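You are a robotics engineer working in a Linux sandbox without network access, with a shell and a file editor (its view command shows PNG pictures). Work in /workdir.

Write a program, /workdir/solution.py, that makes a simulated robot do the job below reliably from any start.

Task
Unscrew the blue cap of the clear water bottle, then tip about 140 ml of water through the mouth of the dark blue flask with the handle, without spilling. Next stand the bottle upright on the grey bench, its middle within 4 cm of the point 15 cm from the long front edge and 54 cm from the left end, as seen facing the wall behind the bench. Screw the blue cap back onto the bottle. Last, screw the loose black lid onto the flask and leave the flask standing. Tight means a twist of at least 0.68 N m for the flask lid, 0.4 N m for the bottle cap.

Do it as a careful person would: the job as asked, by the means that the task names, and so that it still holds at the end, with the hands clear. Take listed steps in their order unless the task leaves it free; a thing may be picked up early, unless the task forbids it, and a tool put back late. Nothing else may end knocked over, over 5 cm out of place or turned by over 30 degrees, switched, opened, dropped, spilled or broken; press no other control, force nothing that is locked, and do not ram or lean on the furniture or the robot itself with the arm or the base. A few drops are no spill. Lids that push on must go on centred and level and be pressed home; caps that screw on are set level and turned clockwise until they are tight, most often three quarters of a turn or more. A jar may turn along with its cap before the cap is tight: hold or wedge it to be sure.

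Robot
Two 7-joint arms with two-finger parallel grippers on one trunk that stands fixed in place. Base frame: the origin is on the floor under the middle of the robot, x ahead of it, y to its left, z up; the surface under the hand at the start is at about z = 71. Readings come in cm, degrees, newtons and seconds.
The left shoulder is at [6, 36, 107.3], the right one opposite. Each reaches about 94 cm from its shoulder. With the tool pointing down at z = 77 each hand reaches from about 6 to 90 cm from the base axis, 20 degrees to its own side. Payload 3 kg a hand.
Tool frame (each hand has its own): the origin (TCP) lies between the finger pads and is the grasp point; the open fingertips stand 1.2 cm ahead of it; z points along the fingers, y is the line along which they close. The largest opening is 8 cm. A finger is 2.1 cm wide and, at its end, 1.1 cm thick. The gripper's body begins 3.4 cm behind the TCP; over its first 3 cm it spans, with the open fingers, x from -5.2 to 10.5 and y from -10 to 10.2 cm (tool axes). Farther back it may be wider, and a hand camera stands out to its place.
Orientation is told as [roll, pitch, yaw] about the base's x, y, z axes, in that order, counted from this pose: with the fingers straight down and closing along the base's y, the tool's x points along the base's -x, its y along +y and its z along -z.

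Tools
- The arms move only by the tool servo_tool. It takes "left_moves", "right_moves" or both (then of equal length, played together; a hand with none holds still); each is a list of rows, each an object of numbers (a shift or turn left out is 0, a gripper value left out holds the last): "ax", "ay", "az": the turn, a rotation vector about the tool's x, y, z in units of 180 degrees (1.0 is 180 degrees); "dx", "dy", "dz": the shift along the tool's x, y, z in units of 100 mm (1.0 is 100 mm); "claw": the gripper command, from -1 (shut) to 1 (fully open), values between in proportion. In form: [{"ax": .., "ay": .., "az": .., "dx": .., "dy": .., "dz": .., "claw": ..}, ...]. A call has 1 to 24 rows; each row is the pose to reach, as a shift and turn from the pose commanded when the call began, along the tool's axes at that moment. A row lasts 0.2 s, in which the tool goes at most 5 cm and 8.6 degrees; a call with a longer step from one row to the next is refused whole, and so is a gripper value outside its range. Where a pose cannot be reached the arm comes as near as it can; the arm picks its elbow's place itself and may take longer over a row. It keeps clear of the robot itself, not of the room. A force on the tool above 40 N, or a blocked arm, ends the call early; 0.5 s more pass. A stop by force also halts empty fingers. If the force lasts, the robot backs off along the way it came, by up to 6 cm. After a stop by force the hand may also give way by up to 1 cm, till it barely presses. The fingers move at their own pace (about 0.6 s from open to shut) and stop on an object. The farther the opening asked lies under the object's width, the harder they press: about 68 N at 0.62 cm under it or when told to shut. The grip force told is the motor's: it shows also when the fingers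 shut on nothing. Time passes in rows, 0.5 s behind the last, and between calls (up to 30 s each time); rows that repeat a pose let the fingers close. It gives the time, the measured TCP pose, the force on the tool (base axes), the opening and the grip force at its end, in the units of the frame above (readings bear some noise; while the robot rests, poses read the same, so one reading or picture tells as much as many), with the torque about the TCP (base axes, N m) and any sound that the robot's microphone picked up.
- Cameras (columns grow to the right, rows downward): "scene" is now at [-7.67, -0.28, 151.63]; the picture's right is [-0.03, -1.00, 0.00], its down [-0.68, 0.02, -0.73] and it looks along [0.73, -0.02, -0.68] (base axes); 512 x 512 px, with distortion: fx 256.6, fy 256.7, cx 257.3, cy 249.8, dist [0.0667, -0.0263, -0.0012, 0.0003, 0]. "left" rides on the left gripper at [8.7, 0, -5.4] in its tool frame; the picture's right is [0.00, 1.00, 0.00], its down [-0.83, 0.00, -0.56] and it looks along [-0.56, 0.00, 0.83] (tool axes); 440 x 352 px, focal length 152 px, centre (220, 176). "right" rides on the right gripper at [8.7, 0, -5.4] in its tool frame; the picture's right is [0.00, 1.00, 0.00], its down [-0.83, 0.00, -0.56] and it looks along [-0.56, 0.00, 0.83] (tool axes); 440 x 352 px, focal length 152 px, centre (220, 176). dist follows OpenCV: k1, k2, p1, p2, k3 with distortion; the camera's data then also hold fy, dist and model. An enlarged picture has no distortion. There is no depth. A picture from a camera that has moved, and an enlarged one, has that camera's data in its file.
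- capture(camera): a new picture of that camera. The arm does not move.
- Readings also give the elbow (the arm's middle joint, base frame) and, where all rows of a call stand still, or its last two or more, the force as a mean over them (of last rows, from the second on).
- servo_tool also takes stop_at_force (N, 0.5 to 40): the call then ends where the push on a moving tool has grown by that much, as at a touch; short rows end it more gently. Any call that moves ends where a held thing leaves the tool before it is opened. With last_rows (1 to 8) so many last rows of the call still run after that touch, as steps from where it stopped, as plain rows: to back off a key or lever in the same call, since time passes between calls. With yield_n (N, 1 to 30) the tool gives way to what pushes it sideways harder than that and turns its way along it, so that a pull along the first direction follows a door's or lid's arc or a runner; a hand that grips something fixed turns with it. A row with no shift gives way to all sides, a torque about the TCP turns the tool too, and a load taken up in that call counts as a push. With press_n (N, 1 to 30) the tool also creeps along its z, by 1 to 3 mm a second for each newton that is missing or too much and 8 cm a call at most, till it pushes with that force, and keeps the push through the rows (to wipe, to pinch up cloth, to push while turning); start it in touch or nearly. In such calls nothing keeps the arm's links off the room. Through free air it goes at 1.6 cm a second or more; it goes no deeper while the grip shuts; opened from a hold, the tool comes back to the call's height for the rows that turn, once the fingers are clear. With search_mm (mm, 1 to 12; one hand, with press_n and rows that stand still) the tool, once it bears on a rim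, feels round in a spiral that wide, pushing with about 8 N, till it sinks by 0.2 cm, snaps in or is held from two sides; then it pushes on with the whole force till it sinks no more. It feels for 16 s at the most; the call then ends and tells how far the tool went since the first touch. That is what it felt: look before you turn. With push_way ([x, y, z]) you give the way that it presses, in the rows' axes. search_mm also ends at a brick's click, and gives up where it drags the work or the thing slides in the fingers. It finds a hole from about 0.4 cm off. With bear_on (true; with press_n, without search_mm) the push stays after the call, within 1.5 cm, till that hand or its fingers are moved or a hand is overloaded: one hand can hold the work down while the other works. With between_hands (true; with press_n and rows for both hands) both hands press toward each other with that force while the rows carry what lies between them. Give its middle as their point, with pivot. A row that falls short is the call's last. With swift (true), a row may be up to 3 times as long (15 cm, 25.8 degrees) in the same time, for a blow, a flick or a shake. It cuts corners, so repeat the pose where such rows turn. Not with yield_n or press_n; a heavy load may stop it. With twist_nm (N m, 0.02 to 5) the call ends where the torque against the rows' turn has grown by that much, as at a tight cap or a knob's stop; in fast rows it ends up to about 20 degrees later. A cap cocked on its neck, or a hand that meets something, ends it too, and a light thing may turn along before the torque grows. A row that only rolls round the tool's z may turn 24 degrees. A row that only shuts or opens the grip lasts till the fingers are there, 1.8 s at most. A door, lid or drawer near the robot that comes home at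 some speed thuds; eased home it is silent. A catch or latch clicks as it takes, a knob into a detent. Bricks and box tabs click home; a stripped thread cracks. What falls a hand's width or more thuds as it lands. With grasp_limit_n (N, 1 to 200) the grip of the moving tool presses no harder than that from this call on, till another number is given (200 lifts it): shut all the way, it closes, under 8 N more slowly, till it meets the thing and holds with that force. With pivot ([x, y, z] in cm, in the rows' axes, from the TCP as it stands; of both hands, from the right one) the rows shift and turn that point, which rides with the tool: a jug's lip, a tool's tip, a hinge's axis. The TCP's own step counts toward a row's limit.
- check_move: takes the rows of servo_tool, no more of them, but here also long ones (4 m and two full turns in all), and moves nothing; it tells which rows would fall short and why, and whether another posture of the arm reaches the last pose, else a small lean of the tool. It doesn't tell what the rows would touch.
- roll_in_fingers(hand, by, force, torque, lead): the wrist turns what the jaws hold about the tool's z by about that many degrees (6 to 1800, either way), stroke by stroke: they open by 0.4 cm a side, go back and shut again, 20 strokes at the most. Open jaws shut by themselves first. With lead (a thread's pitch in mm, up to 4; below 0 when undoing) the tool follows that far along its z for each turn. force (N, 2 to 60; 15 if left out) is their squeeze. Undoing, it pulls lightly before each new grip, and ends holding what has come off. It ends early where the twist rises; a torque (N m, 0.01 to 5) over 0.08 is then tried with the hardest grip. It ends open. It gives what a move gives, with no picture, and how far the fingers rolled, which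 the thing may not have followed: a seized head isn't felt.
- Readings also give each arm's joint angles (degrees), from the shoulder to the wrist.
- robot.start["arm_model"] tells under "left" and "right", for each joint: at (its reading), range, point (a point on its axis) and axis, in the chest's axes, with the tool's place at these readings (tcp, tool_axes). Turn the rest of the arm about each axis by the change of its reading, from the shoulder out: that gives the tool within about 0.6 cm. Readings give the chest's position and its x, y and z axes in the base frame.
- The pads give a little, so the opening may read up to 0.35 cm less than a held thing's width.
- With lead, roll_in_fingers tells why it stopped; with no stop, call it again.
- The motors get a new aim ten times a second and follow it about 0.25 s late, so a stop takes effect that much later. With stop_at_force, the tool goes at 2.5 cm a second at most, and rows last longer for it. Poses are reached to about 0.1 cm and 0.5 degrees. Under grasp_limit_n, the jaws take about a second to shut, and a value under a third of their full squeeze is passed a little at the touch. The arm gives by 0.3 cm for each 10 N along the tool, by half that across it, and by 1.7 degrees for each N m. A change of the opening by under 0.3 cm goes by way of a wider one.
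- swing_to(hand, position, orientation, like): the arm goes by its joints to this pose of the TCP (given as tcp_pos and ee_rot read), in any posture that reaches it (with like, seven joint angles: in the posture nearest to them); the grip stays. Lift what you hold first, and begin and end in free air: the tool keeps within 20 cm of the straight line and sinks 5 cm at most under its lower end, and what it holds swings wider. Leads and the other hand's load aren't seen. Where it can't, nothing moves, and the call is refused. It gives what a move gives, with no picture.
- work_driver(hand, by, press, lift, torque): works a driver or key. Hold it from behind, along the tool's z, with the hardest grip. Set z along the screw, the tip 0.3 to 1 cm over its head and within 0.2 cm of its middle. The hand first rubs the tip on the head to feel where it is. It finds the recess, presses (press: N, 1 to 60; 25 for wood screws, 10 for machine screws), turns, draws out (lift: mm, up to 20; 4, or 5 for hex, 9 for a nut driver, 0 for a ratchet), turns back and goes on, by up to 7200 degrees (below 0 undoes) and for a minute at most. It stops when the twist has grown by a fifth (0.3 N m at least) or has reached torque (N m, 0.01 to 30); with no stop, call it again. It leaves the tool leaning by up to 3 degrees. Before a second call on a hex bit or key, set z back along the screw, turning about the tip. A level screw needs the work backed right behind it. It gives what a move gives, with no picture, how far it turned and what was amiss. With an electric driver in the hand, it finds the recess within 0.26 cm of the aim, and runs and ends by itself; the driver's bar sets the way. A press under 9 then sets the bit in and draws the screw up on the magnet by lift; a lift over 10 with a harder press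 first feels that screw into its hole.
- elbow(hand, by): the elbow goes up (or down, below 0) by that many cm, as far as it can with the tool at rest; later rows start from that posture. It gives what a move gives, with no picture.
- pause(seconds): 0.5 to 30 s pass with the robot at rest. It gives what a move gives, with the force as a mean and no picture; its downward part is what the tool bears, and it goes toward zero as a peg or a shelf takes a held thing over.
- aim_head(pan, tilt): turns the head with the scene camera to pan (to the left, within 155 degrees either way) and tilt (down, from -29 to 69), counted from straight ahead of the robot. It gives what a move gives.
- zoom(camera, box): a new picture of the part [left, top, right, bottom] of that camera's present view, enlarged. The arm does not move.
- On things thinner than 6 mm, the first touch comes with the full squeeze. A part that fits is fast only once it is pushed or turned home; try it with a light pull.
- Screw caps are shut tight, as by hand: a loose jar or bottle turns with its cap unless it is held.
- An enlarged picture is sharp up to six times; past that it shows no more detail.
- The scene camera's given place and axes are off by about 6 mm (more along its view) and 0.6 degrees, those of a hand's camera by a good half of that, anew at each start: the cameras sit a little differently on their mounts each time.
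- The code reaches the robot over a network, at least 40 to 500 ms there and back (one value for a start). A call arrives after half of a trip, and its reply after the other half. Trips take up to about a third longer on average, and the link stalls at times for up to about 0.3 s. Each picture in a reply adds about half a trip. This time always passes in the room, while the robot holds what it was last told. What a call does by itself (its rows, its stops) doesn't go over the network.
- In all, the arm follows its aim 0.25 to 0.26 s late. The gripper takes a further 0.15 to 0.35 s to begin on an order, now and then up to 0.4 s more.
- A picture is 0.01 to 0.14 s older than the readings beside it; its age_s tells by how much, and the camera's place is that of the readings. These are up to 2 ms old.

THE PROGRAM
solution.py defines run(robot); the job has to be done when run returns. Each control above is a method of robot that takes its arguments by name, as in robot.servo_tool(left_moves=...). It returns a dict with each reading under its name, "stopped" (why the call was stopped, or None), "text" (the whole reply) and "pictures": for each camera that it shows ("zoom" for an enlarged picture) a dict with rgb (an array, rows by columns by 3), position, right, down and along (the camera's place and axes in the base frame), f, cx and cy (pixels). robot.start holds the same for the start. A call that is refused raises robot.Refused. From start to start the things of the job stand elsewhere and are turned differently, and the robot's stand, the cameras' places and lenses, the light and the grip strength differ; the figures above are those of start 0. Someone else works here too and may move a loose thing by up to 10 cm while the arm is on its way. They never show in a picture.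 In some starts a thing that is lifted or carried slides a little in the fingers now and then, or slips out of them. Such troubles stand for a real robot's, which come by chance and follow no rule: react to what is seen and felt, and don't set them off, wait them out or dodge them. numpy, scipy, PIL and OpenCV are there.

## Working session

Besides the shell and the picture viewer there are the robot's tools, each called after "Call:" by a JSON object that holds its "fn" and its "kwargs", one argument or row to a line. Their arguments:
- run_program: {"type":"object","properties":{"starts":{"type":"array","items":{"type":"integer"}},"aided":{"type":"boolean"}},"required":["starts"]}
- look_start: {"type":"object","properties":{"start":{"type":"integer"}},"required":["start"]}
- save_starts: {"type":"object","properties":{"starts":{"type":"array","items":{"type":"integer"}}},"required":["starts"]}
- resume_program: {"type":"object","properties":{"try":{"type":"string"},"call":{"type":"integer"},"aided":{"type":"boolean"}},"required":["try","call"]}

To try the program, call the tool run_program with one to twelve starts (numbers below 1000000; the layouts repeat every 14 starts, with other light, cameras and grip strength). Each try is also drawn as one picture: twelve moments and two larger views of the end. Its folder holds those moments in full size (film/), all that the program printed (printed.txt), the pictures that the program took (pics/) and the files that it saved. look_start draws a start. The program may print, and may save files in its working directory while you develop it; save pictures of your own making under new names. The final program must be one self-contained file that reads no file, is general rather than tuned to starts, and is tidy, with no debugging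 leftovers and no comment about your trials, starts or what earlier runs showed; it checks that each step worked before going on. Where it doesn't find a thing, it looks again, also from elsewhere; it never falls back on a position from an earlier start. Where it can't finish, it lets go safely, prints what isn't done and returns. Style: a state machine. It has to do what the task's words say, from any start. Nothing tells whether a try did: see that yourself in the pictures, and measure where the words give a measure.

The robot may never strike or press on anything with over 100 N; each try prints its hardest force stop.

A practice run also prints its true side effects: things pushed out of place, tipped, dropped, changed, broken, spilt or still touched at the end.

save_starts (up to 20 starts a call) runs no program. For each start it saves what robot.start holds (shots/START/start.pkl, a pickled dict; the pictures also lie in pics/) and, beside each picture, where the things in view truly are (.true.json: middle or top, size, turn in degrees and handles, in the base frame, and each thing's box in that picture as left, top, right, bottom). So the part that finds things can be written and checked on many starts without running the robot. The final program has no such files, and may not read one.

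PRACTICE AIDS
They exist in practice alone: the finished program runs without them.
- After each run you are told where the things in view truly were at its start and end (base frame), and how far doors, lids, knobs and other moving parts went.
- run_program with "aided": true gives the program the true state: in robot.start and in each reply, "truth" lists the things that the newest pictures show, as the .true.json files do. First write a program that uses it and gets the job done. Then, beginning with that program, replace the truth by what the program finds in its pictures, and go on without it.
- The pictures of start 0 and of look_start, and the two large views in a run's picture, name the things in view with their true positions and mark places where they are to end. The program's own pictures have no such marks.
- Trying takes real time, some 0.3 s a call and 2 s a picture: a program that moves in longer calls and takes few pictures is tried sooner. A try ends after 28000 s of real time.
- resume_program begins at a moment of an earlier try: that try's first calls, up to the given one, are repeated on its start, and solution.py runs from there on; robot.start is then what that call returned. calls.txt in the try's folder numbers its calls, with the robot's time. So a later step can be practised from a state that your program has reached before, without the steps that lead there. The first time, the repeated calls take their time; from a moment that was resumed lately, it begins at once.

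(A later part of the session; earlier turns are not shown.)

```bash
cd /workdir/dev; sed -i "s/print('\\\\n'.join(\['.'\] \* 60))/print('-' * 2400)/" dbg.py; tail -2 dbg.py; cd ..; cat > dev/lg.sh <<'E'
#!/bin/bash
# lg.sh run pattern [width]
grep -E "$2" /workdir/runs/$1/printed.txt | sed -E 's/array//g; s/ +/ /g; s/, /,/g; s/grasp=/g=/; s/STOP row ([0-9]+) \((left|right) hand\): the (force on the tool changed|torque grew).*/STOP\1/; s/^([0-9]+ t[0-9]+) [a-z_>]*>([a-z_]+) /\1 \2 /' | cut -c1-${3:-150}
E
chmod +x dev/lg.sh; dev/lg.sh 009_start109 '.' | sed -n '1,215p' | grep -v -E "^[0-9]+ t[0-9]+ (watch|go_to_lookout|calibrate|free_|reach_)" | sed -E 's/ true .* ERR/ ERR/; s/,.tilt 0.0.\)/)/' | head -190
```

```text
    print('real', int(_time.time() - _S['t0']))
    print('-' * 2400)
 5 see bottle (([49.55,19.02,95.06]),1.0) ERR [0.95 0.32 0.76]
 6 see flask (([49.84,-3.91,88.09]),0.98) ERR [ 1.48 -0.09 0.09]
 7 see lid (([ 55.23,-18.26,71.53]),0.95) ERR [ 1.23 -0.36 0.53]
 bench_corner (([43.47,73.83,71. ]),-2.0)
 12 see flask (([48.69,-3.25,87.41]),1.0) ERR [ 0.33 0.57 -0.59]
 13 see flask (([48.69,-3.25,87.41]),1.0) ERR [ 0.33 0.57 -0.59]
 15 see flask (([48.77,-3.12,87.66]),1.0) ERR [ 0.41 0.7 -0.34]
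 17 see flask (([47.68,-3.56,87.36]),1.0) ERR [-0.69 0.27 -0.64]
 19 see flask NONE true [48.36 -3.82 88. ] yaw -127.0 tilt 0
Trying "calibrate" anew: the flask's rim was not seen well.
 22 see flask (([48.65,-3.23,87.38]),1.0) ERR [ 0.29 0.59 -0.62]
 23 see flask (([48.65,-3.23,87.38]),1.0) ERR [ 0.29 0.59 -0.62]
 25 see flask (([48.76,-3.11,87.64]),1.0) ERR [ 0.4 0.71 -0.36]
 27 see flask (([47.67,-3.56,87.38]),1.0) ERR [-0.69 0.26 -0.62]
 29 see flask (([48.02,-4.53,87.35]),1.0) ERR [-0.35 -0.7 -0.65]
 mount_error (([-0.36,-0.16,-0.8 ,0. ,0. ,-0. ]),([48.31,-3.87,88.01]),0.5620826112677368)
 31 see flask (([48.31,-3.83,87.92]),1.0) ERR [-0.06 -0.01 -0.08]
 handle_bearing None
 34 see flask (([48.34,-3.83,87.93]),1.0) ERR [-0.02 -0.01 -0.07]
 handle_bearing -126.0
 36 see bottle (([48.64,18.78,95.92]),1.0) ERR [0.04 0.08 1.62]
 37 see lid (([ 54.4,-18. ,72.6]),0.96) ERR [ 0.4 -0.1 1.6]
 40 see flask (([48.36,-3.83,87.9 ]),1.0) ERR [-0. -0.01 -0.1 ]
 42 see flask (([48.35,-3.85,87.89]),1.0) ERR [-0.02 -0.02 -0.11]
46 t71 move_flask R n3 [48.36,-3.86,87.82] yaw 37 lean 0.2 F [0.6,-0.3,-1.6] Tz -0.03 gap 6.64 39.2 
47 t73 move_flask R n6 [47.37,-1.43,87.85] yaw 68 lean 0.2 F [0.5,-0.5,-2.5] Tz 0.01 gap 6.64 39.2 
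48 t75 move_flask R n8 stop_=4 [47.4,-1.4,87.0] yaw 68 lean 0.1 F [-0.5,0.2,-2.2] Tz 0.02 gap 6.64 39.6 STOP6
 51 see flask (([47.41,-1.34,87.91]),1.0) ERR [-0.01 -0.03 -0.09]
 53 see bottle (([48.67,18.78,94.22]),1.0) ERR [ 0.07 0.08 -0.08]
 55 see bottle (([48.67,18.76,94.24]),1.0) ERR [ 0.07 0.06 -0.06]
 57 see bottle (([48.71,18.67,94.35]),1.0) ERR [ 0.11 -0.03 0.05]
 59 see bottle (([48.68,18.75,94.26]),1.0) ERR [ 0.08 0.05 -0.04]
 61 see bottle (([48.7 ,18.71,94.31]),1.0) ERR [0.1 0.01 0.01]
 63 see bottle (([48.74,18.8 ,94.26]),0.95) ERR [ 0.04 0.1 -0.14]
 least_lean 0
64 t102 unscrew_cap R n1 [52.96,11.9,105.33] yaw 110 lean 0.4 F [-0.3,-0.15,-0.08] Tz -0.01 gap 5.46 0.0 
 66 see bottle (([48.78,18.67,94.13]),1.0) ERR [ 0.08 -0.03 -0.27]
 68 see bottle (([48.76,18.71,94.13]),1.0) ERR [ 0.06 0.01 -0.27]
72 t121 unscrew_cap R n23 [48.65,18.72,94.3] yaw 232 lean 0.2 F [-0.3,-0.8,0.2] Tz -0.08 gap 3.15 65.6 
73 t122 grip_anew R n1 [48.66,18.72,94.28] yaw 232 lean 0.3 F [-0.41,-0.58,0.16] Tz -0.01 gap 4.63 0.1 
74 t126 grip_anew R n14 [48.79,18.63,94.26] yaw -39 lean 0.2 F [-0.7,-0.3,-0.3] Tz -0.02 gap 4.63 0.0 
75 t127 grip_anew R n3 [48.85,18.69,94.25] yaw -38 lean 0.3 F [-0.3,0.5,0.7] Tz 0.01 gap 4.63 0.1 
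76 t129 grip_anew R n1 g=200.0 [48.85,18.68,94.24] yaw -38 lean 0.3 F [-0.03,0.01,-0.02] Tz -0.04 gap 3.13 66.2 
77 t131 unscrew_cap R n6 [48.74,18.77,94.22] yaw 23 lean 0.6 F [2.3,1.9,0.1] Tz -0.02 gap 3.13 66.0 
78 t133 unscrew_cap R n8 stop_=6 [48.82,18.86,96.36] yaw 23 lean 0.4 F [-0.2,-0.6,-0.6] Tz 0.0 gap 3.13 65.5 
79 t135 unscrew_cap R n4 [48.79,18.76,101.44] yaw 23 lean 0.4 F [0.8,0.0,0.4] Tz 0.0 gap 3.13 66.4 
 80 see open bottle (([48.99,18.97,91.96]),0.99,'tilt 0.4') ERR [ 0.29 0.17 -0.54]
81 t138 pour L n3 [48.56,19.14,83.99] az -70 tilt 0.4 F [-0.1,-0.4,-2.3] Tz -0.02 gap 6.1 28.5 
82 t139 pour R n3 [48.78,18.75,102.53] yaw 23 lean 0.4 F [-0.2,-0.2,-0.1] Tz 0.01 gap 3.13 66.2 
83 t142 pour R n6 [50.8,1.14,104.05] yaw 35 lean 0.2 F [-0.1,-0.1,-0.3] Tz 0.0 gap 3.13 66.2 
84 t158 weigh L n0 secon=16 [48.57,19.14,84.0] az -70 tilt 0.4 F [0.0,-0.01,-2.56] Tz -0.01 gap 6.1 28.0 
 85 see flask (([47.42,-1.33,87.92]),1.0) ERR [ 0. -0.02 -0.08]
86 t162 pour L n11 [60.28,7.87,84.47] az -55 tilt 0.1 F [0.3,-0.1,-2.4] Tz 0.04 gap 6.1 28.2 
87 t165 tilt_to L n13 [59.66,7.54,88.13] az -55 tilt 55.0 F [-0.1,0.2,-2.8] Tz 0.02 gap 6.12 29.3 
 88 see flask (([47.41,-1.33,87.93]),1.0) ERR [-0.01 -0.02 -0.07]
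 89 see open bottle (([52.59,2.15,94.04]),1.0,'tilt 55.0') ERR [-6.31 -4.45 -4.96]
90 t168 tilt_to L n6 [57.69,6.27,89.35] az -55 tilt 69.7 F [-1.2,-0.4,-3.1] Tz 0.02 gap 6.12 28.6 
 91 see flask (([47.42,-1.33,87.93]),0.92) ERR [-0. -0.02 -0.07]
 92 see open bottle (([49.3 ,0.08,92.75]),1.0,'tilt 69.7') ERR [-7.5 -5.12 -7.15]
93 t171 tilt_to L n7 [57.9,6.31,90.54] az -55 tilt 83.2 F [0.0,0.3,-2.5] Tz 0.01 gap 6.12 29.1 
 94 see open bottle (([48.91,-0.29,91.35]),0.8,'tilt 83.2') ERR [-7.99 -5.49 -9.35]
95 t178 tilt_to L n20 [58.03,6.37,91.34] az -55 tilt 89.2 F [0.05,-0.09,-2.62] Tz 0.03 gap 6.1 28.4 
 96 see open bottle (([48.95,-0.38,91.19]),0.75,'tilt 89.2') ERR [ -8.05 -5.58 -10.21]
97 t184 tilt_to L n18 [57.86,6.38,91.5] az -55 tilt 91.3 F [-0.21,0.01,-1.93] Tz -0.02 gap 6.1 28.5 
 98 see open bottle NONE true [ 56.9 5.3 101.5] yaw 127.0 tilt 91
99 t190 tilt_to L n18 [57.98,6.4,91.89] az -55 tilt 93.1 F [0.08,0.02,-1.59] Tz 0.0 gap 6.11 27.4 
 100 see open bottle NONE true [ 57. 5.3 101.8] yaw 130.0 tilt 93
101 t196 tilt_to L n17 [57.8,6.26,92.15] az -55 tilt 94.5 F [0.04,-0.01,-1.14] Tz 0.02 gap 6.11 27.5 
102 t199 tilt_to L n8 [58.22,6.56,89.87] az -55 tilt 78.3 F [-0.1,0.3,-1.0] Tz 0.02 gap 6.11 26.4 
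103 t207 weigh L n0 secon=8 [58.22,6.56,89.87] az -55 tilt 78.3 F [0.02,0.08,-1.2] Tz 0.02 gap 6.11 27.4 
104 t212 tilt_to L n18 [60.87,8.43,84.19] az -55 tilt 0.2 F [-0.8,0.2,-0.7] Tz 0.0 gap 6.11 26.9 
Poured about 139 ml.
105 t214 stand_bottle L n8 [56.79,19.7,84.04] az -70 tilt 0.3 F [-0.6,-0.8,-0.8] Tz 0.01 gap 6.11 27.5 
106 t216 stand_bottle L n4 stop_=5 [56.83,19.69,82.59] az -70 tilt 0.3 F [1.3,-0.3,-1.2] Tz 0.01 gap 6.11 26.7 
107 t218 stand_bottle L n18 stop_=4 [56.88,19.66,81.05] az -70 tilt 0.3 F [0.3,-0.1,-1.3] Tz -0.01 gap 6.11 27.4 STOP8
108 t219 stand_bottle L n1 [56.88,19.66,81.06] az -70 tilt 0.2 F [0.05,-0.03,0.12] Tz -0.04 gap 8.0 0.0 
 110 see open bottle (([57.09,19.44,92.27]),1.0) ERR [ 0.09 0.14 -0.23]
111 t223 stand_bottle L n3 stop_=8 [56.88,19.65,81.05] az -70 tilt 0.3 F [-0.2,0.8,0.6] Tz -0.04 gap 8.0 0.0 
112 t226 stand_bottle L n1 g=30.0 [56.9,19.66,81.07] az -70 tilt 0.3 F [0.0,0.09,0.04] Tz -0.01 gap 6.08 28.1 
 113 see open bottle (([57.39,19.71,91.77]),0.95) ERR [ 0.39 0.41 -0.73]
114 t230 set_on R n13 [56.38,18.8,101.53] yaw 141 lean 0.4 F [-0.3,0.2,-0.7] Tz -0.02 gap 3.14 65.8 
115 t233 set_on R n12 [57.36,19.72,100.71] yaw 227 lean 0.3 F [0.1,0.4,0.1] Tz -0.02 gap 3.14 65.6 
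 116 see open bottle (([56.77,19.15,91.9 ]),0.85) ERR [-0.23 -0.15 -0.6 ]
 117 see cap (([ 57.54,19.97,101.04]),1.0,'tilt 1.2') ERR [ 0.04 0.07 -0.16]
118 t235 set_on R n5 [56.63,18.95,95.42] yaw 228 lean 0.3 F [0.1,-0.2,0.2] Tz -0.01 gap 3.14 65.9 
 119 see cap (([56.8 ,19.17,95.72]),1.0,'tilt 0.3') ERR [-0. 0.07 -0.18]
120 t237 set_on R n3 [56.6,18.9,94.97] yaw 228 lean 0.6 F [-0.3,0.3,3.6] Tz 0.01 gap 3.14 66.7 
121 t239 set_on R n10 stop_=4 [56.59,18.94,94.98] yaw 228 lean 0.8 F [0.0,0.4,0.8] Tz 0.01 gap 3.14 66.4 STOP4
122 t247 set_on R n3 press=6 searc=4 [56.94,19.1,94.23] yaw 227 lean 0.7 F [-0.06,-0.33,5.25] Tz -0.02 gap 3.14 66.5 STOP row 3 (right hand): it sank 
Trying "set_cap" anew: the cap does not sit on its thread.
123 t248 set_on R n4 [56.99,19.13,99.6] yaw 227 lean 0.7 F [0.2,-1.1,0.1] Tz -0.02 gap 3.14 66.3 
124 t250 set_on R n3 [56.73,19.1,100.82] yaw 227 lean 0.3 F [-0.1,-0.3,-0.1] Tz 0.03 gap 3.14 65.8 
 125 see open bottle (([56.85,19.11,91.92]),0.88) ERR [-0.15 -0.19 -0.58]
 126 see cap (([ 56.93,19.37,101.09]),1.0,'tilt 0.6') ERR [ 0.03 0.07 -0.11]
127 t253 set_on R n5 [56.7,18.84,95.43] yaw 228 lean 0.2 F [0.6,-0.8,-1.3] Tz 0.02 gap 3.14 66.4 
 128 see cap (([56.9 ,19.09,95.72]),1.0,'tilt 0.8') ERR [-0. 0.09 -0.18]
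129 t254 set_on R n3 [56.58,18.86,94.97] yaw 227 lean 0.8 F [-0.9,0.5,3.1] Tz 0.01 gap 3.14 66.2 
130 t256 set_on R n10 stop_=4 [56.59,18.91,94.96] yaw 227 lean 0.6 F [0.3,-0.9,0.3] Tz -0.01 gap 3.14 66.2 STOP4
131 t264 set_on R n3 press=6 searc=4 [56.96,18.98,94.25] yaw 227 lean 0.9 F [-0.36,0.29,5.2] Tz 0.02 gap 3.14 66.1 STOP row 3 (right hand): it sank an
Trying "set_cap" anew: the cap does not sit on its thread.
132 t265 set_on R n4 [56.9,19.04,99.56] yaw 227 lean 0.9 F [0.2,-0.1,-0.3] Tz 0.0 gap 3.14 66.5 
133 t266 set_on R n3 [56.83,19.02,100.84] yaw 227 lean 0.4 F [0.2,-0.5,0.3] Tz 0.03 gap 3.14 66.1 
 134 see open bottle (([56.85,18.96,91.93]),0.9) ERR [-0.15 -0.34 -0.57]
 135 see cap (([ 57.04,19.25,101.1 ]),1.0,'tilt 0.4') ERR [ 0.04 0.05 -0.1 ]
136 t269 set_on R n5 [56.77,18.75,95.41] yaw 227 lean 0.4 F [-0.4,-0.2,0.1] Tz 0.01 gap 3.14 66.0 
 137 see cap (([56.93,18.98,95.7 ]),1.0,'tilt 0.6') ERR [ 0.03 0.08 -0.2 ]
138 t271 set_on R n3 [56.64,18.77,94.98] yaw 227 lean 0.6 F [-0.3,-0.7,1.7] Tz -0.02 gap 3.14 66.0 
139 t272 set_on R n10 stop_=4 [56.63,18.77,94.98] yaw 227 lean 0.6 F [-0.4,-0.5,0.8] Tz 0.0 gap 3.14 65.9 STOP4
140 t281 set_on R n3 press=6 searc=4 [56.93,18.84,94.24] yaw 228 lean 0.9 F [-0.29,0.31,5.18] Tz -0.01 gap 3.14 65.8 STOP row 3 (right hand): it sank 
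Trying "set_cap" anew: the cap does not sit on its thread.
141 t282 set_on R n4 [56.94,18.86,99.5] yaw 228 lean 0.9 F [0.0,-0.7,0.5] Tz 0.01 gap 3.14 66.1 
142 t284 set_on R n3 [56.87,18.99,100.9] yaw 227 lean 0.3 F [-0.2,-0.9,0.2] Tz 0.02 gap 3.14 65.7 
 143 see open bottle (([56.86,18.85,91.9 ]),0.94) ERR [-0.14 -0.35 -0.6 ]
 144 see cap (([ 57.07,19.24,101.2 ]),1.0,'tilt 0.5') ERR [ 0.07 0.04 -0.1 ]
145 t286 set_on R n5 [56.59,18.57,95.3] yaw 227 lean 0.4 F [-0.6,0.1,-0.2] Tz 0.01 gap 3.14 65.7 
 146 see cap (([56.78,18.8 ,95.61]),1.0,'tilt 0.9') ERR [-0.02 0.1 -0.19]
147 t288 set_on R n3 [56.74,18.67,94.99] yaw 227 lean 0.3 F [0.9,-0.5,2.9] Tz 0.02 gap 3.14 65.6 
148 t290 set_on R n10 stop_=4 [56.74,18.7,94.98] yaw 227 lean 0.3 F [0.3,0.1,2.0] Tz 0.0 gap 3.14 66.4 STOP4
149 t296 set_on R n3 press=6 searc=4 [56.99,18.89,94.24] yaw 227 lean 0.9 F [-0.39,0.09,5.13] Tz 0.01 gap 3.14 66.3 STOP row 3 (right hand): it sank a
Trying "set_cap" anew: the cap does not sit on its thread.
150 t298 set_on R n4 [56.97,18.79,99.58] yaw 227 lean 1.0 F [0.2,0.6,-0.6] Tz -0.02 gap 3.14 66.5 
151 t299 set_on R n3 [56.76,18.93,100.77] yaw 227 lean 0.2 F [0.2,-0.7,0.0] Tz 0.01 gap 3.14 66.2 
 152 see open bottle (([56.94,18.95,92.04]),0.97) ERR [-0.06 -0.25 -0.46]
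 153 see cap (([ 56.94,19.15,101.07]),1.0,'tilt 0.6') ERR [ 0.04 0.05 -0.13]
154 t302 set_on R n5 [56.78,18.71,95.49] yaw 227 lean 0.4 F [-1.0,0.4,0.1] Tz 0.0 gap 3.14 66.0 
 155 see cap (([56.97,18.96,95.76]),1.0,'tilt 1.1') ERR [-0.03 0.06 -0.14]
156 t304 set_on R n3 [56.79,18.75,94.98] yaw 227 lean 0.7 F [0.1,-0.8,-1.1] Tz 0.04 gap 3.14 65.8 
157 t305 set_on R n9 stop_=4 [56.8,18.79,94.96] yaw 227 lean 0.7 F [0.7,0.2,0.0] Tz 0.02 gap 3.14 66.1 STOP4
158 t310 set_on R n3 press=6 searc=4 [56.87,19.06,94.21] yaw 227 lean 0.8 F [-0.11,-0.17,4.39] Tz 0.01 gap 3.14 66.0 STOP row 3 (right hand): it sank 
159 t310 screw_down R n1 g=200.0 [56.87,19.06,94.21] yaw 227 lean 0.8 F [-0.24,-0.55,0.23] Tz 0.03 gap 3.14 65.9 
160 t314 screw_down R n14 press=6 twist=0.2 [57.05,19.57,94.07] yaw 92 lean 0.7 F [-0.4,-1.9,5.0] Tz -0.01 gap 3.14 66.0 
161 t318 screw_down R n14 press=6 twist=0.2 [57.31,19.2,93.94] yaw -24 lean 0.6 F [-1.2,0.3,0.5] Tz -0.33 gap 3.14 65.9 STOP14
162 t319 screw_down R n1 [57.31,19.21,93.93] yaw -26 lean 0.6 F [-0.2,-0.7,-0.2] Tz 0.2 gap 3.14 66.3 
163 t320 screw_down R n1 [57.3,19.21,93.93] yaw -30 lean 0.6 F [0.5,-1.1,0.7] Tz 0.46 gap 3.14 65.9 
164 t320 screw_down R n1 [57.27,19.21,93.93] yaw -31 lean 0.7 F [-0.1,-0.5,0.4] Tz 0.54 gap 3.14 66.1 
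165 t321 screw_down R n1 [57.3,19.21,93.93] yaw -33 lean 0.7 F [-0.4,-1.1,0.3] Tz 0.51 gap 3.14 66.0 
166 t322 screw_down R n1 [57.27,19.2,93.93] yaw -34 lean 0.8 F [-0.6,-0.1,0.2] Tz 0.58 gap 3.14 65.7 
167 t323 screw_down R n1 [57.26,19.2,93.93] yaw -36 lean 0.8 F [0.9,-1.0,0.7] Tz 0.62 gap 3.14 66.1 
168 t324 screw_down R n1 [57.27,19.2,93.93] yaw -36 lean 0.8 F [-0.08,-0.23,0.12] Tz -0.01 gap 4.62 0.1 
169 t326 screw_down R n4 [57.27,19.19,100.85] yaw -36 lean 0.8 F [0.4,-1.1,-0.5] Tz -0.01 gap 4.62 0.0 
 170 see bottle (([57.17,19.31,94.18]),1.0) ERR [ 0.07 0.01 -0.22]
 176 see flask (([47.38,-1.35,87.93]),0.98) ERR [-0.04 -0.04 -0.07]
 handle_bearing -93.0
 least_lean 0
 179 see flask (([47.4 ,-1.34,87.91]),0.98) ERR [-0.01 -0.03 -0.09]
180 t345 hold_flask L n14 [53.52,29.12,108.02] az -65 tilt 90.0 F [-0.1,-0.1,-0.4] Tz -0.01 gap 8.0 0.1 
 182 see flask (([47.4 ,-1.34,87.91]),0.98) ERR [-0.02 -0.03 -0.09]
 184 see flask (([47.4 ,-1.34,87.9 ]),0.99) ERR [-0.02 -0.03 -0.1 ]
 186 see flask (([47.4 ,-1.33,87.89]),0.98) ERR [-0.02 -0.02 -0.11]
 188 see flask (([47.41,-1.34,87.91]),0.99) ERR [-0.01 -0.03 -0.09]
 190 see flask (([47.44,-1.33,87.91]),0.98) ERR [ 0.03 -0.02 -0.09]
 192 see lid (([ 54.11,-17.91,70.89]),0.87) ERR [ 0.11 -0.01 -0.11]
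 195 see lid (([ 53.96,-17.93,70.95]),0.82) ERR [-0.04 -0.03 -0.05]
 197 see lid (([ 53.97,-17.9 ,70.93]),0.83) ERR [-0.03 -0. -0.07]
 201 see lid (([ 54.35,-17.89,71.21]),0.59,'tilt 2.5') ERR [0.35 0.01 0.11]
202 t385 set_on R n8 [53.96,-17.72,99.66] yaw 161 lean 0.3 F [0.5,0.4,-0.6] Tz -0.03 gap 7.15 65.3 
203 t388 set_on R n10 [47.41,-1.35,103.67] yaw 220 lean 0.2 F [-0.2,-0.1,-0.5] Tz 0.0 gap 7.15 65.7 
 204 see flask (([47.39,-1.4 ,87.96]),1.0) ERR [-0.03 -0.09 -0.04]
 205 see lid (([ 47.44,-1.54,101.68]),0.72,'tilt 1.3') ERR [-0.06 -0.14 -0.12]
206 t392 set_on R n8 [47.4,-1.35,92.09] yaw 220 lean 1.4 F [0.0,1.5,-0.4] Tz -0.01 gap 7.15 66.3 
 207 see lid (([47.58,-1.35,90.05]),0.56,'tilt 3.7') ERR [ 0.08 0.05 -0.15]
208 t394 set_on R n3 [47.31,-1.33,91.46] yaw 220 lean 2.3 F [0.4,0.3,-0.7] Tz -0.03 gap 7.15 65.8 
```

```bash
cd /workdir/dev && wc -l p*.py dbg.py && cat p0_head.py p2_hand.py
```

```text
  123 p0_head.py
  216 p1_vision.py
  130 p2_hand.py
  607 p3_job.py
   48 dbg.py
 1124 total
"""Open a water bottle, pour from it into a flask, and close both again.

The left hand holds the bottle and the flask from the side. The right hand works the cap and the
lid from above, and its camera does the fine measuring. Lengths are in cm, angles in degrees.
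"""
from collections import Counter, namedtuple

import cv2
import numpy as np
from scipy.optimize import least_squares
from scipy.spatial.transform import Rotation

POUR_ML = 140.0
GOAL_FROM_FRONT, GOAL_FROM_LEFT = 15.0, 54.0
BENCH = 71.0

UP = np.array([0.0, 0.0, 1.0])
DOWN = np.diag([-1.0, 1.0, -1.0])           # the tool's axes with the fingers straight down
SHOULDER = np.array([6.0, -36.0, 107.3])    # of the right arm


# ---------------------------------------------------------------- geometry

def unit(v):
    v = np.asarray(v, float)
    return v / np.linalg.norm(v, axis=-1, keepdims=True)


def rot(axis, degrees):
    return Rotation.from_rotvec(unit(axis) * np.radians(degrees)).as_matrix()


def heading(degrees):
    a = np.radians(degrees)
    return np.stack([np.cos(a), np.sin(a), np.zeros_like(a)], axis=-1)


def bearing(v):
    return float(np.degrees(np.arctan2(v[1], v[0])))


def wrap(degrees, middle=0.0):
    return (degrees - middle + 180.0) % 360.0 - 180.0 + middle


def apart(a, b):
    """The distance of two points as seen from above."""
    return float(np.hypot(a[0] - b[0], a[1] - b[1]))


def at_height(p, z):
    return np.array([p[0], p[1], z])


def from_above(yaw, lean=0.0):
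    """Tool axes with the fingers down, leaning toward yaw; the camera looks that way."""
    return rot(UP, yaw) @ rot([0, 1, 0], -lean) @ DOWN


def from_side(yaw, roll=0.0):
    """Tool axes with the fingers level and pointing to yaw; unrolled, the camera is on top."""
    return rot(heading(yaw), roll) @ np.column_stack([UP, heading(yaw - 90), heading(yaw)])


def yaw_of(R):
    """The yaw of a tool that comes from above."""
    return bearing(R[:, 1]) - 90.0


def swivel(p, R):
    """How far the right hand is turned from looking away from its shoulder."""
    return wrap(yaw_of(R) - bearing(p - SHOULDER), 45.0)


def in_reach(p, R):
    """Whether the right arm is long enough for this pose."""
    to_wrist = p - 20.7 * R[:, 2] - SHOULDER
    along = to_wrist @ R[:, 2]
    return np.hypot(along, np.linalg.norm(to_wrist - along * R[:, 2]) - 8.8) < 70.3


def drawn_in(p, R):
    """The point p, drawn toward the right shoulder as far as the arm needs."""
    while not in_reach(p, R) and apart(p, SHOULDER) > 40:
        p = p - 0.5 * heading(bearing(p - SHOULDER))
    return p


def stroke(p, lean):
    """The least and the greatest yaw of the right hand, leaning so, as it turns a thing at p."""
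    away = bearing(p - SHOULDER)
    if lean == 0:
        return (away - 90, away + 180) if in_reach(p + UP, from_above(away)) else (away, away)
    half = max([0] + [y for y in range(0, 71, 5) if in_reach(p + UP, from_above(away + y, lean))])
    return away - half, away + half


def least_lean(points):
    """The least lean that leaves the right hand a long stroke at all these points, or None."""
    spans = {lean: min(np.ptp(stroke(p, lean)) for p in points) for lean in (0, 20, 30, 40, 48)}
    lean = max(spans, key=lambda lean: min(spans[lean], 110))
    return lean if spans[lean] >= 70 else None


# The open hand as balls (x, y, z, radius) in its tool frame.
HAND_BALLS = np.array([(0, y, 0.2, 1.1) for y in (-4.5, 4.5)] + [(0, y, -2.3, 1.3) for y in (-5.3, 5.3)]
                      + [(0, y, z, 3.0) for y in (-7.4, -3.7, 0, 3.7, 7.4) for z in (-6.2, -8.5)]
                      + [(8.9, 0, -6, 2.0), (5.5, 0, -8, 1.3), (0, 0, -14, 6.0), (0, 0, -20, 6.0)])


def clearance(p, R, posts):
    """The least gap between the open hand and upright posts, each given as (top, radius)."""
    balls = p + HAND_BALLS[:, :3] @ R.T
    gaps = [np.hypot(np.maximum(np.linalg.norm((balls - top)[:, :2], axis=1) - radius, 0),
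                     np.maximum(balls[:, 2] - top[2], 0)) - HAND_BALLS[:, 3] for top, radius in posts]
    return float(np.min(gaps))


def eased(steps):
    """Shares of a way that is this many full steps long, with a gentle start and end."""
    count = np.arange(int(steps) + 3)
    sizes = np.minimum(np.minimum(count + 1, len(count) - count), 3)
    return np.cumsum(sizes) / sizes.sum()


# ---------------------------------------------------------------- moving

class Setback(Exception):
    """A step did not work out, and is to be tried anew."""


class Stuck(Exception):
    """The job can't go on."""


class Rig:
    """The robot, with its latest readings and its cameras."""

    def __init__(self, robot):
        self.robot, self.now = robot, robot.start
        self.lenses = dict(robot.start['pictures'])
        self.mounts = {camera: np.zeros(6) for camera in self.lenses}
        self.hands = {side: Hand(self, side) for side in ('left', 'right')}

    def call(self, control, **arguments):
        reply = getattr(self.robot, control)(**arguments)
        if 'left_tcp_pos' in reply:
            self.now = reply
        return reply

    def aim_head(self, pan, tilt):
        self.call('aim_head', pan=pan, tilt=tilt)
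        self.lenses['scene'] = self.call('capture', camera='scene')['pictures']['scene']

    def look(self, camera, point, radius):
        """An enlarged view of a ball of this radius round the point."""
        lens = self.lenses[camera]
        position, axes = camera_of(lens) if camera == 'scene' else self.hands[camera].camera()
        d = (point - position) @ axes
        depth = max(d[2], 1.0)
        size = np.array(lens['rgb'].shape[1::-1], float)
        half = size * np.clip(lens['f'] * radius * np.linalg.norm(d) / depth ** 2 / size[1], 1 / 12, 1 / 2)
        middle = np.clip(np.array([lens['cx'], lens['cy']]) + lens['f'] * d[:2] / depth, half, size - half)
        reply = self.call('zoom', camera=camera, box=[int(v) for v in np.r_[middle - half, middle + half]])
        return View(reply['pictures']['zoom'], self.mounts[camera])


class Hand:
    """One arm, moved to poses (TCP, tool axes) in the base frame."""

    def __init__(self, rig, side):
        self.rig, self.side = rig, side
        (p, R), (position, axes) = self.pose(), camera_of(rig.lenses[side])
        self.camera_in_tool = R.T @ (position - p), R.T @ axes

    def read(self, name):
        return self.rig.now[f'{self.side}_{name}']

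    def pose(self):
        turn = Rotation.from_euler('xyz', self.read('ee_rot'), degrees=True).as_matrix()
        return np.array(self.read('tcp_pos')), turn @ DOWN

    def camera(self):
        p, R = self.pose()
        return p + R @ self.camera_in_tool[0], R @ self.camera_in_tool[1]

    def holds(self, least, most):
        return least < self.read('finger_gap') < most and self.read('grip_force') > 5

    def weight(self):
        """What the hand bore, in N, over the standing rows of the latest call."""
        return -self.read('mean force')[2]

    def play(self, poses, gap=None, **options):
        """Goes through the poses; tells whether the stop that the options ask for came first."""
        p0, R0 = self.pose()
        for part in np.array_split(np.arange(len(poses)), -(-len(poses) // 24)):
            rows = []
            for p, R in (poses[i] for i in part):
                values = np.r_[R0.T @ (p - p0) / 10, Rotation.from_matrix(R0.T @ R).as_rotvec() / np.pi]
                rows.append(dict(zip(('dx', 'dy', 'dz', 'ax', 'ay', 'az'), map(float, values))))
                if gap is not None:
                    rows[-1]['claw'] = gap / 4 - 1
            stopped = self.rig.call('servo_tool', **{f'{self.side}_moves': rows}, **options)['stopped']
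            if stopped and not {'stop_at_force', 'twist_nm', 'search_mm'} & set(options):
                raise Setback(stopped)
            if stopped:
                return True
            p0, R0 = poses[part[-1]]
        return False

    def move(self, p=None, R=None, step=4.5, **options):
        """Goes straight to a pose; the right hand turns the way that its wrist allows."""
        p0, R0 = self.pose()
        p, R = p0 if p is None else p, R0 if R is None else R
        spin = 0.0
        if self.side == 'right':
            spin = swivel(p, R) - swivel(p0, R0) + wrap(bearing(p - SHOULDER) - bearing(p0 - SHOULDER))
        rest = Rotation.from_matrix(rot(UP, -spin) @ R @ R0.T).as_rotvec()
        steps = max(np.linalg.norm(p - p0) / step, (abs(spin) + np.degrees(np.linalg.norm(rest))) / 8)
        return self.play([(p0 + (p - p0) * s, rot(UP, spin * s) @ Rotation.from_rotvec(rest * s).as_matrix() @ R0)
                          for s in eased(steps)], **options)

    def shift(self, by, **options):
        return self.move(self.pose()[0] + by, **options)

    def rise(self, height):
        p, R = self.pose()
        if p[2] < height - 0.5:
            self.move(drawn_in(at_height(p, height), R) if self.side == 'right' else at_height(p, height))

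    def travel(self, p, R, height, **options):
        """Goes to a pose over the things on the bench, at this height or more."""
        self.rise(height)
        if p[2] < height - 0.5:
            above = at_height(p, height)
            self.move(drawn_in(above, R) if self.side == 'right' else above, R, **options)
        self.move(p, R, **options)
        if np.linalg.norm(self.pose()[0] - p) > 2.0:
            raise Setback(f'the {self.side} hand fell short of its aim')

    def turn(self, centre, degrees, rise=0.0, pace=8.0, **options):
        """Turns about the upright line through centre, counter-clockwise as seen from above."""
        p0, R0 = self.pose()
        count = int(abs(degrees) / (pace if R0[2, 2] < -0.999 else min(pace, 8.0))) + 1
        turns = [(rot(UP, degrees * s), rise * s) for s in np.arange(1, count + 1) / count]
        return self.play([(centre + T @ (p0 - centre) + h * UP, T @ R0) for T, h in turns], **options)

    def open(self, gap=8.0):
        self.play([self.pose()], gap=gap)

    def shut(self, force=200.0):
        self.play([self.pose()], gap=0.0, grasp_limit_n=force)
```

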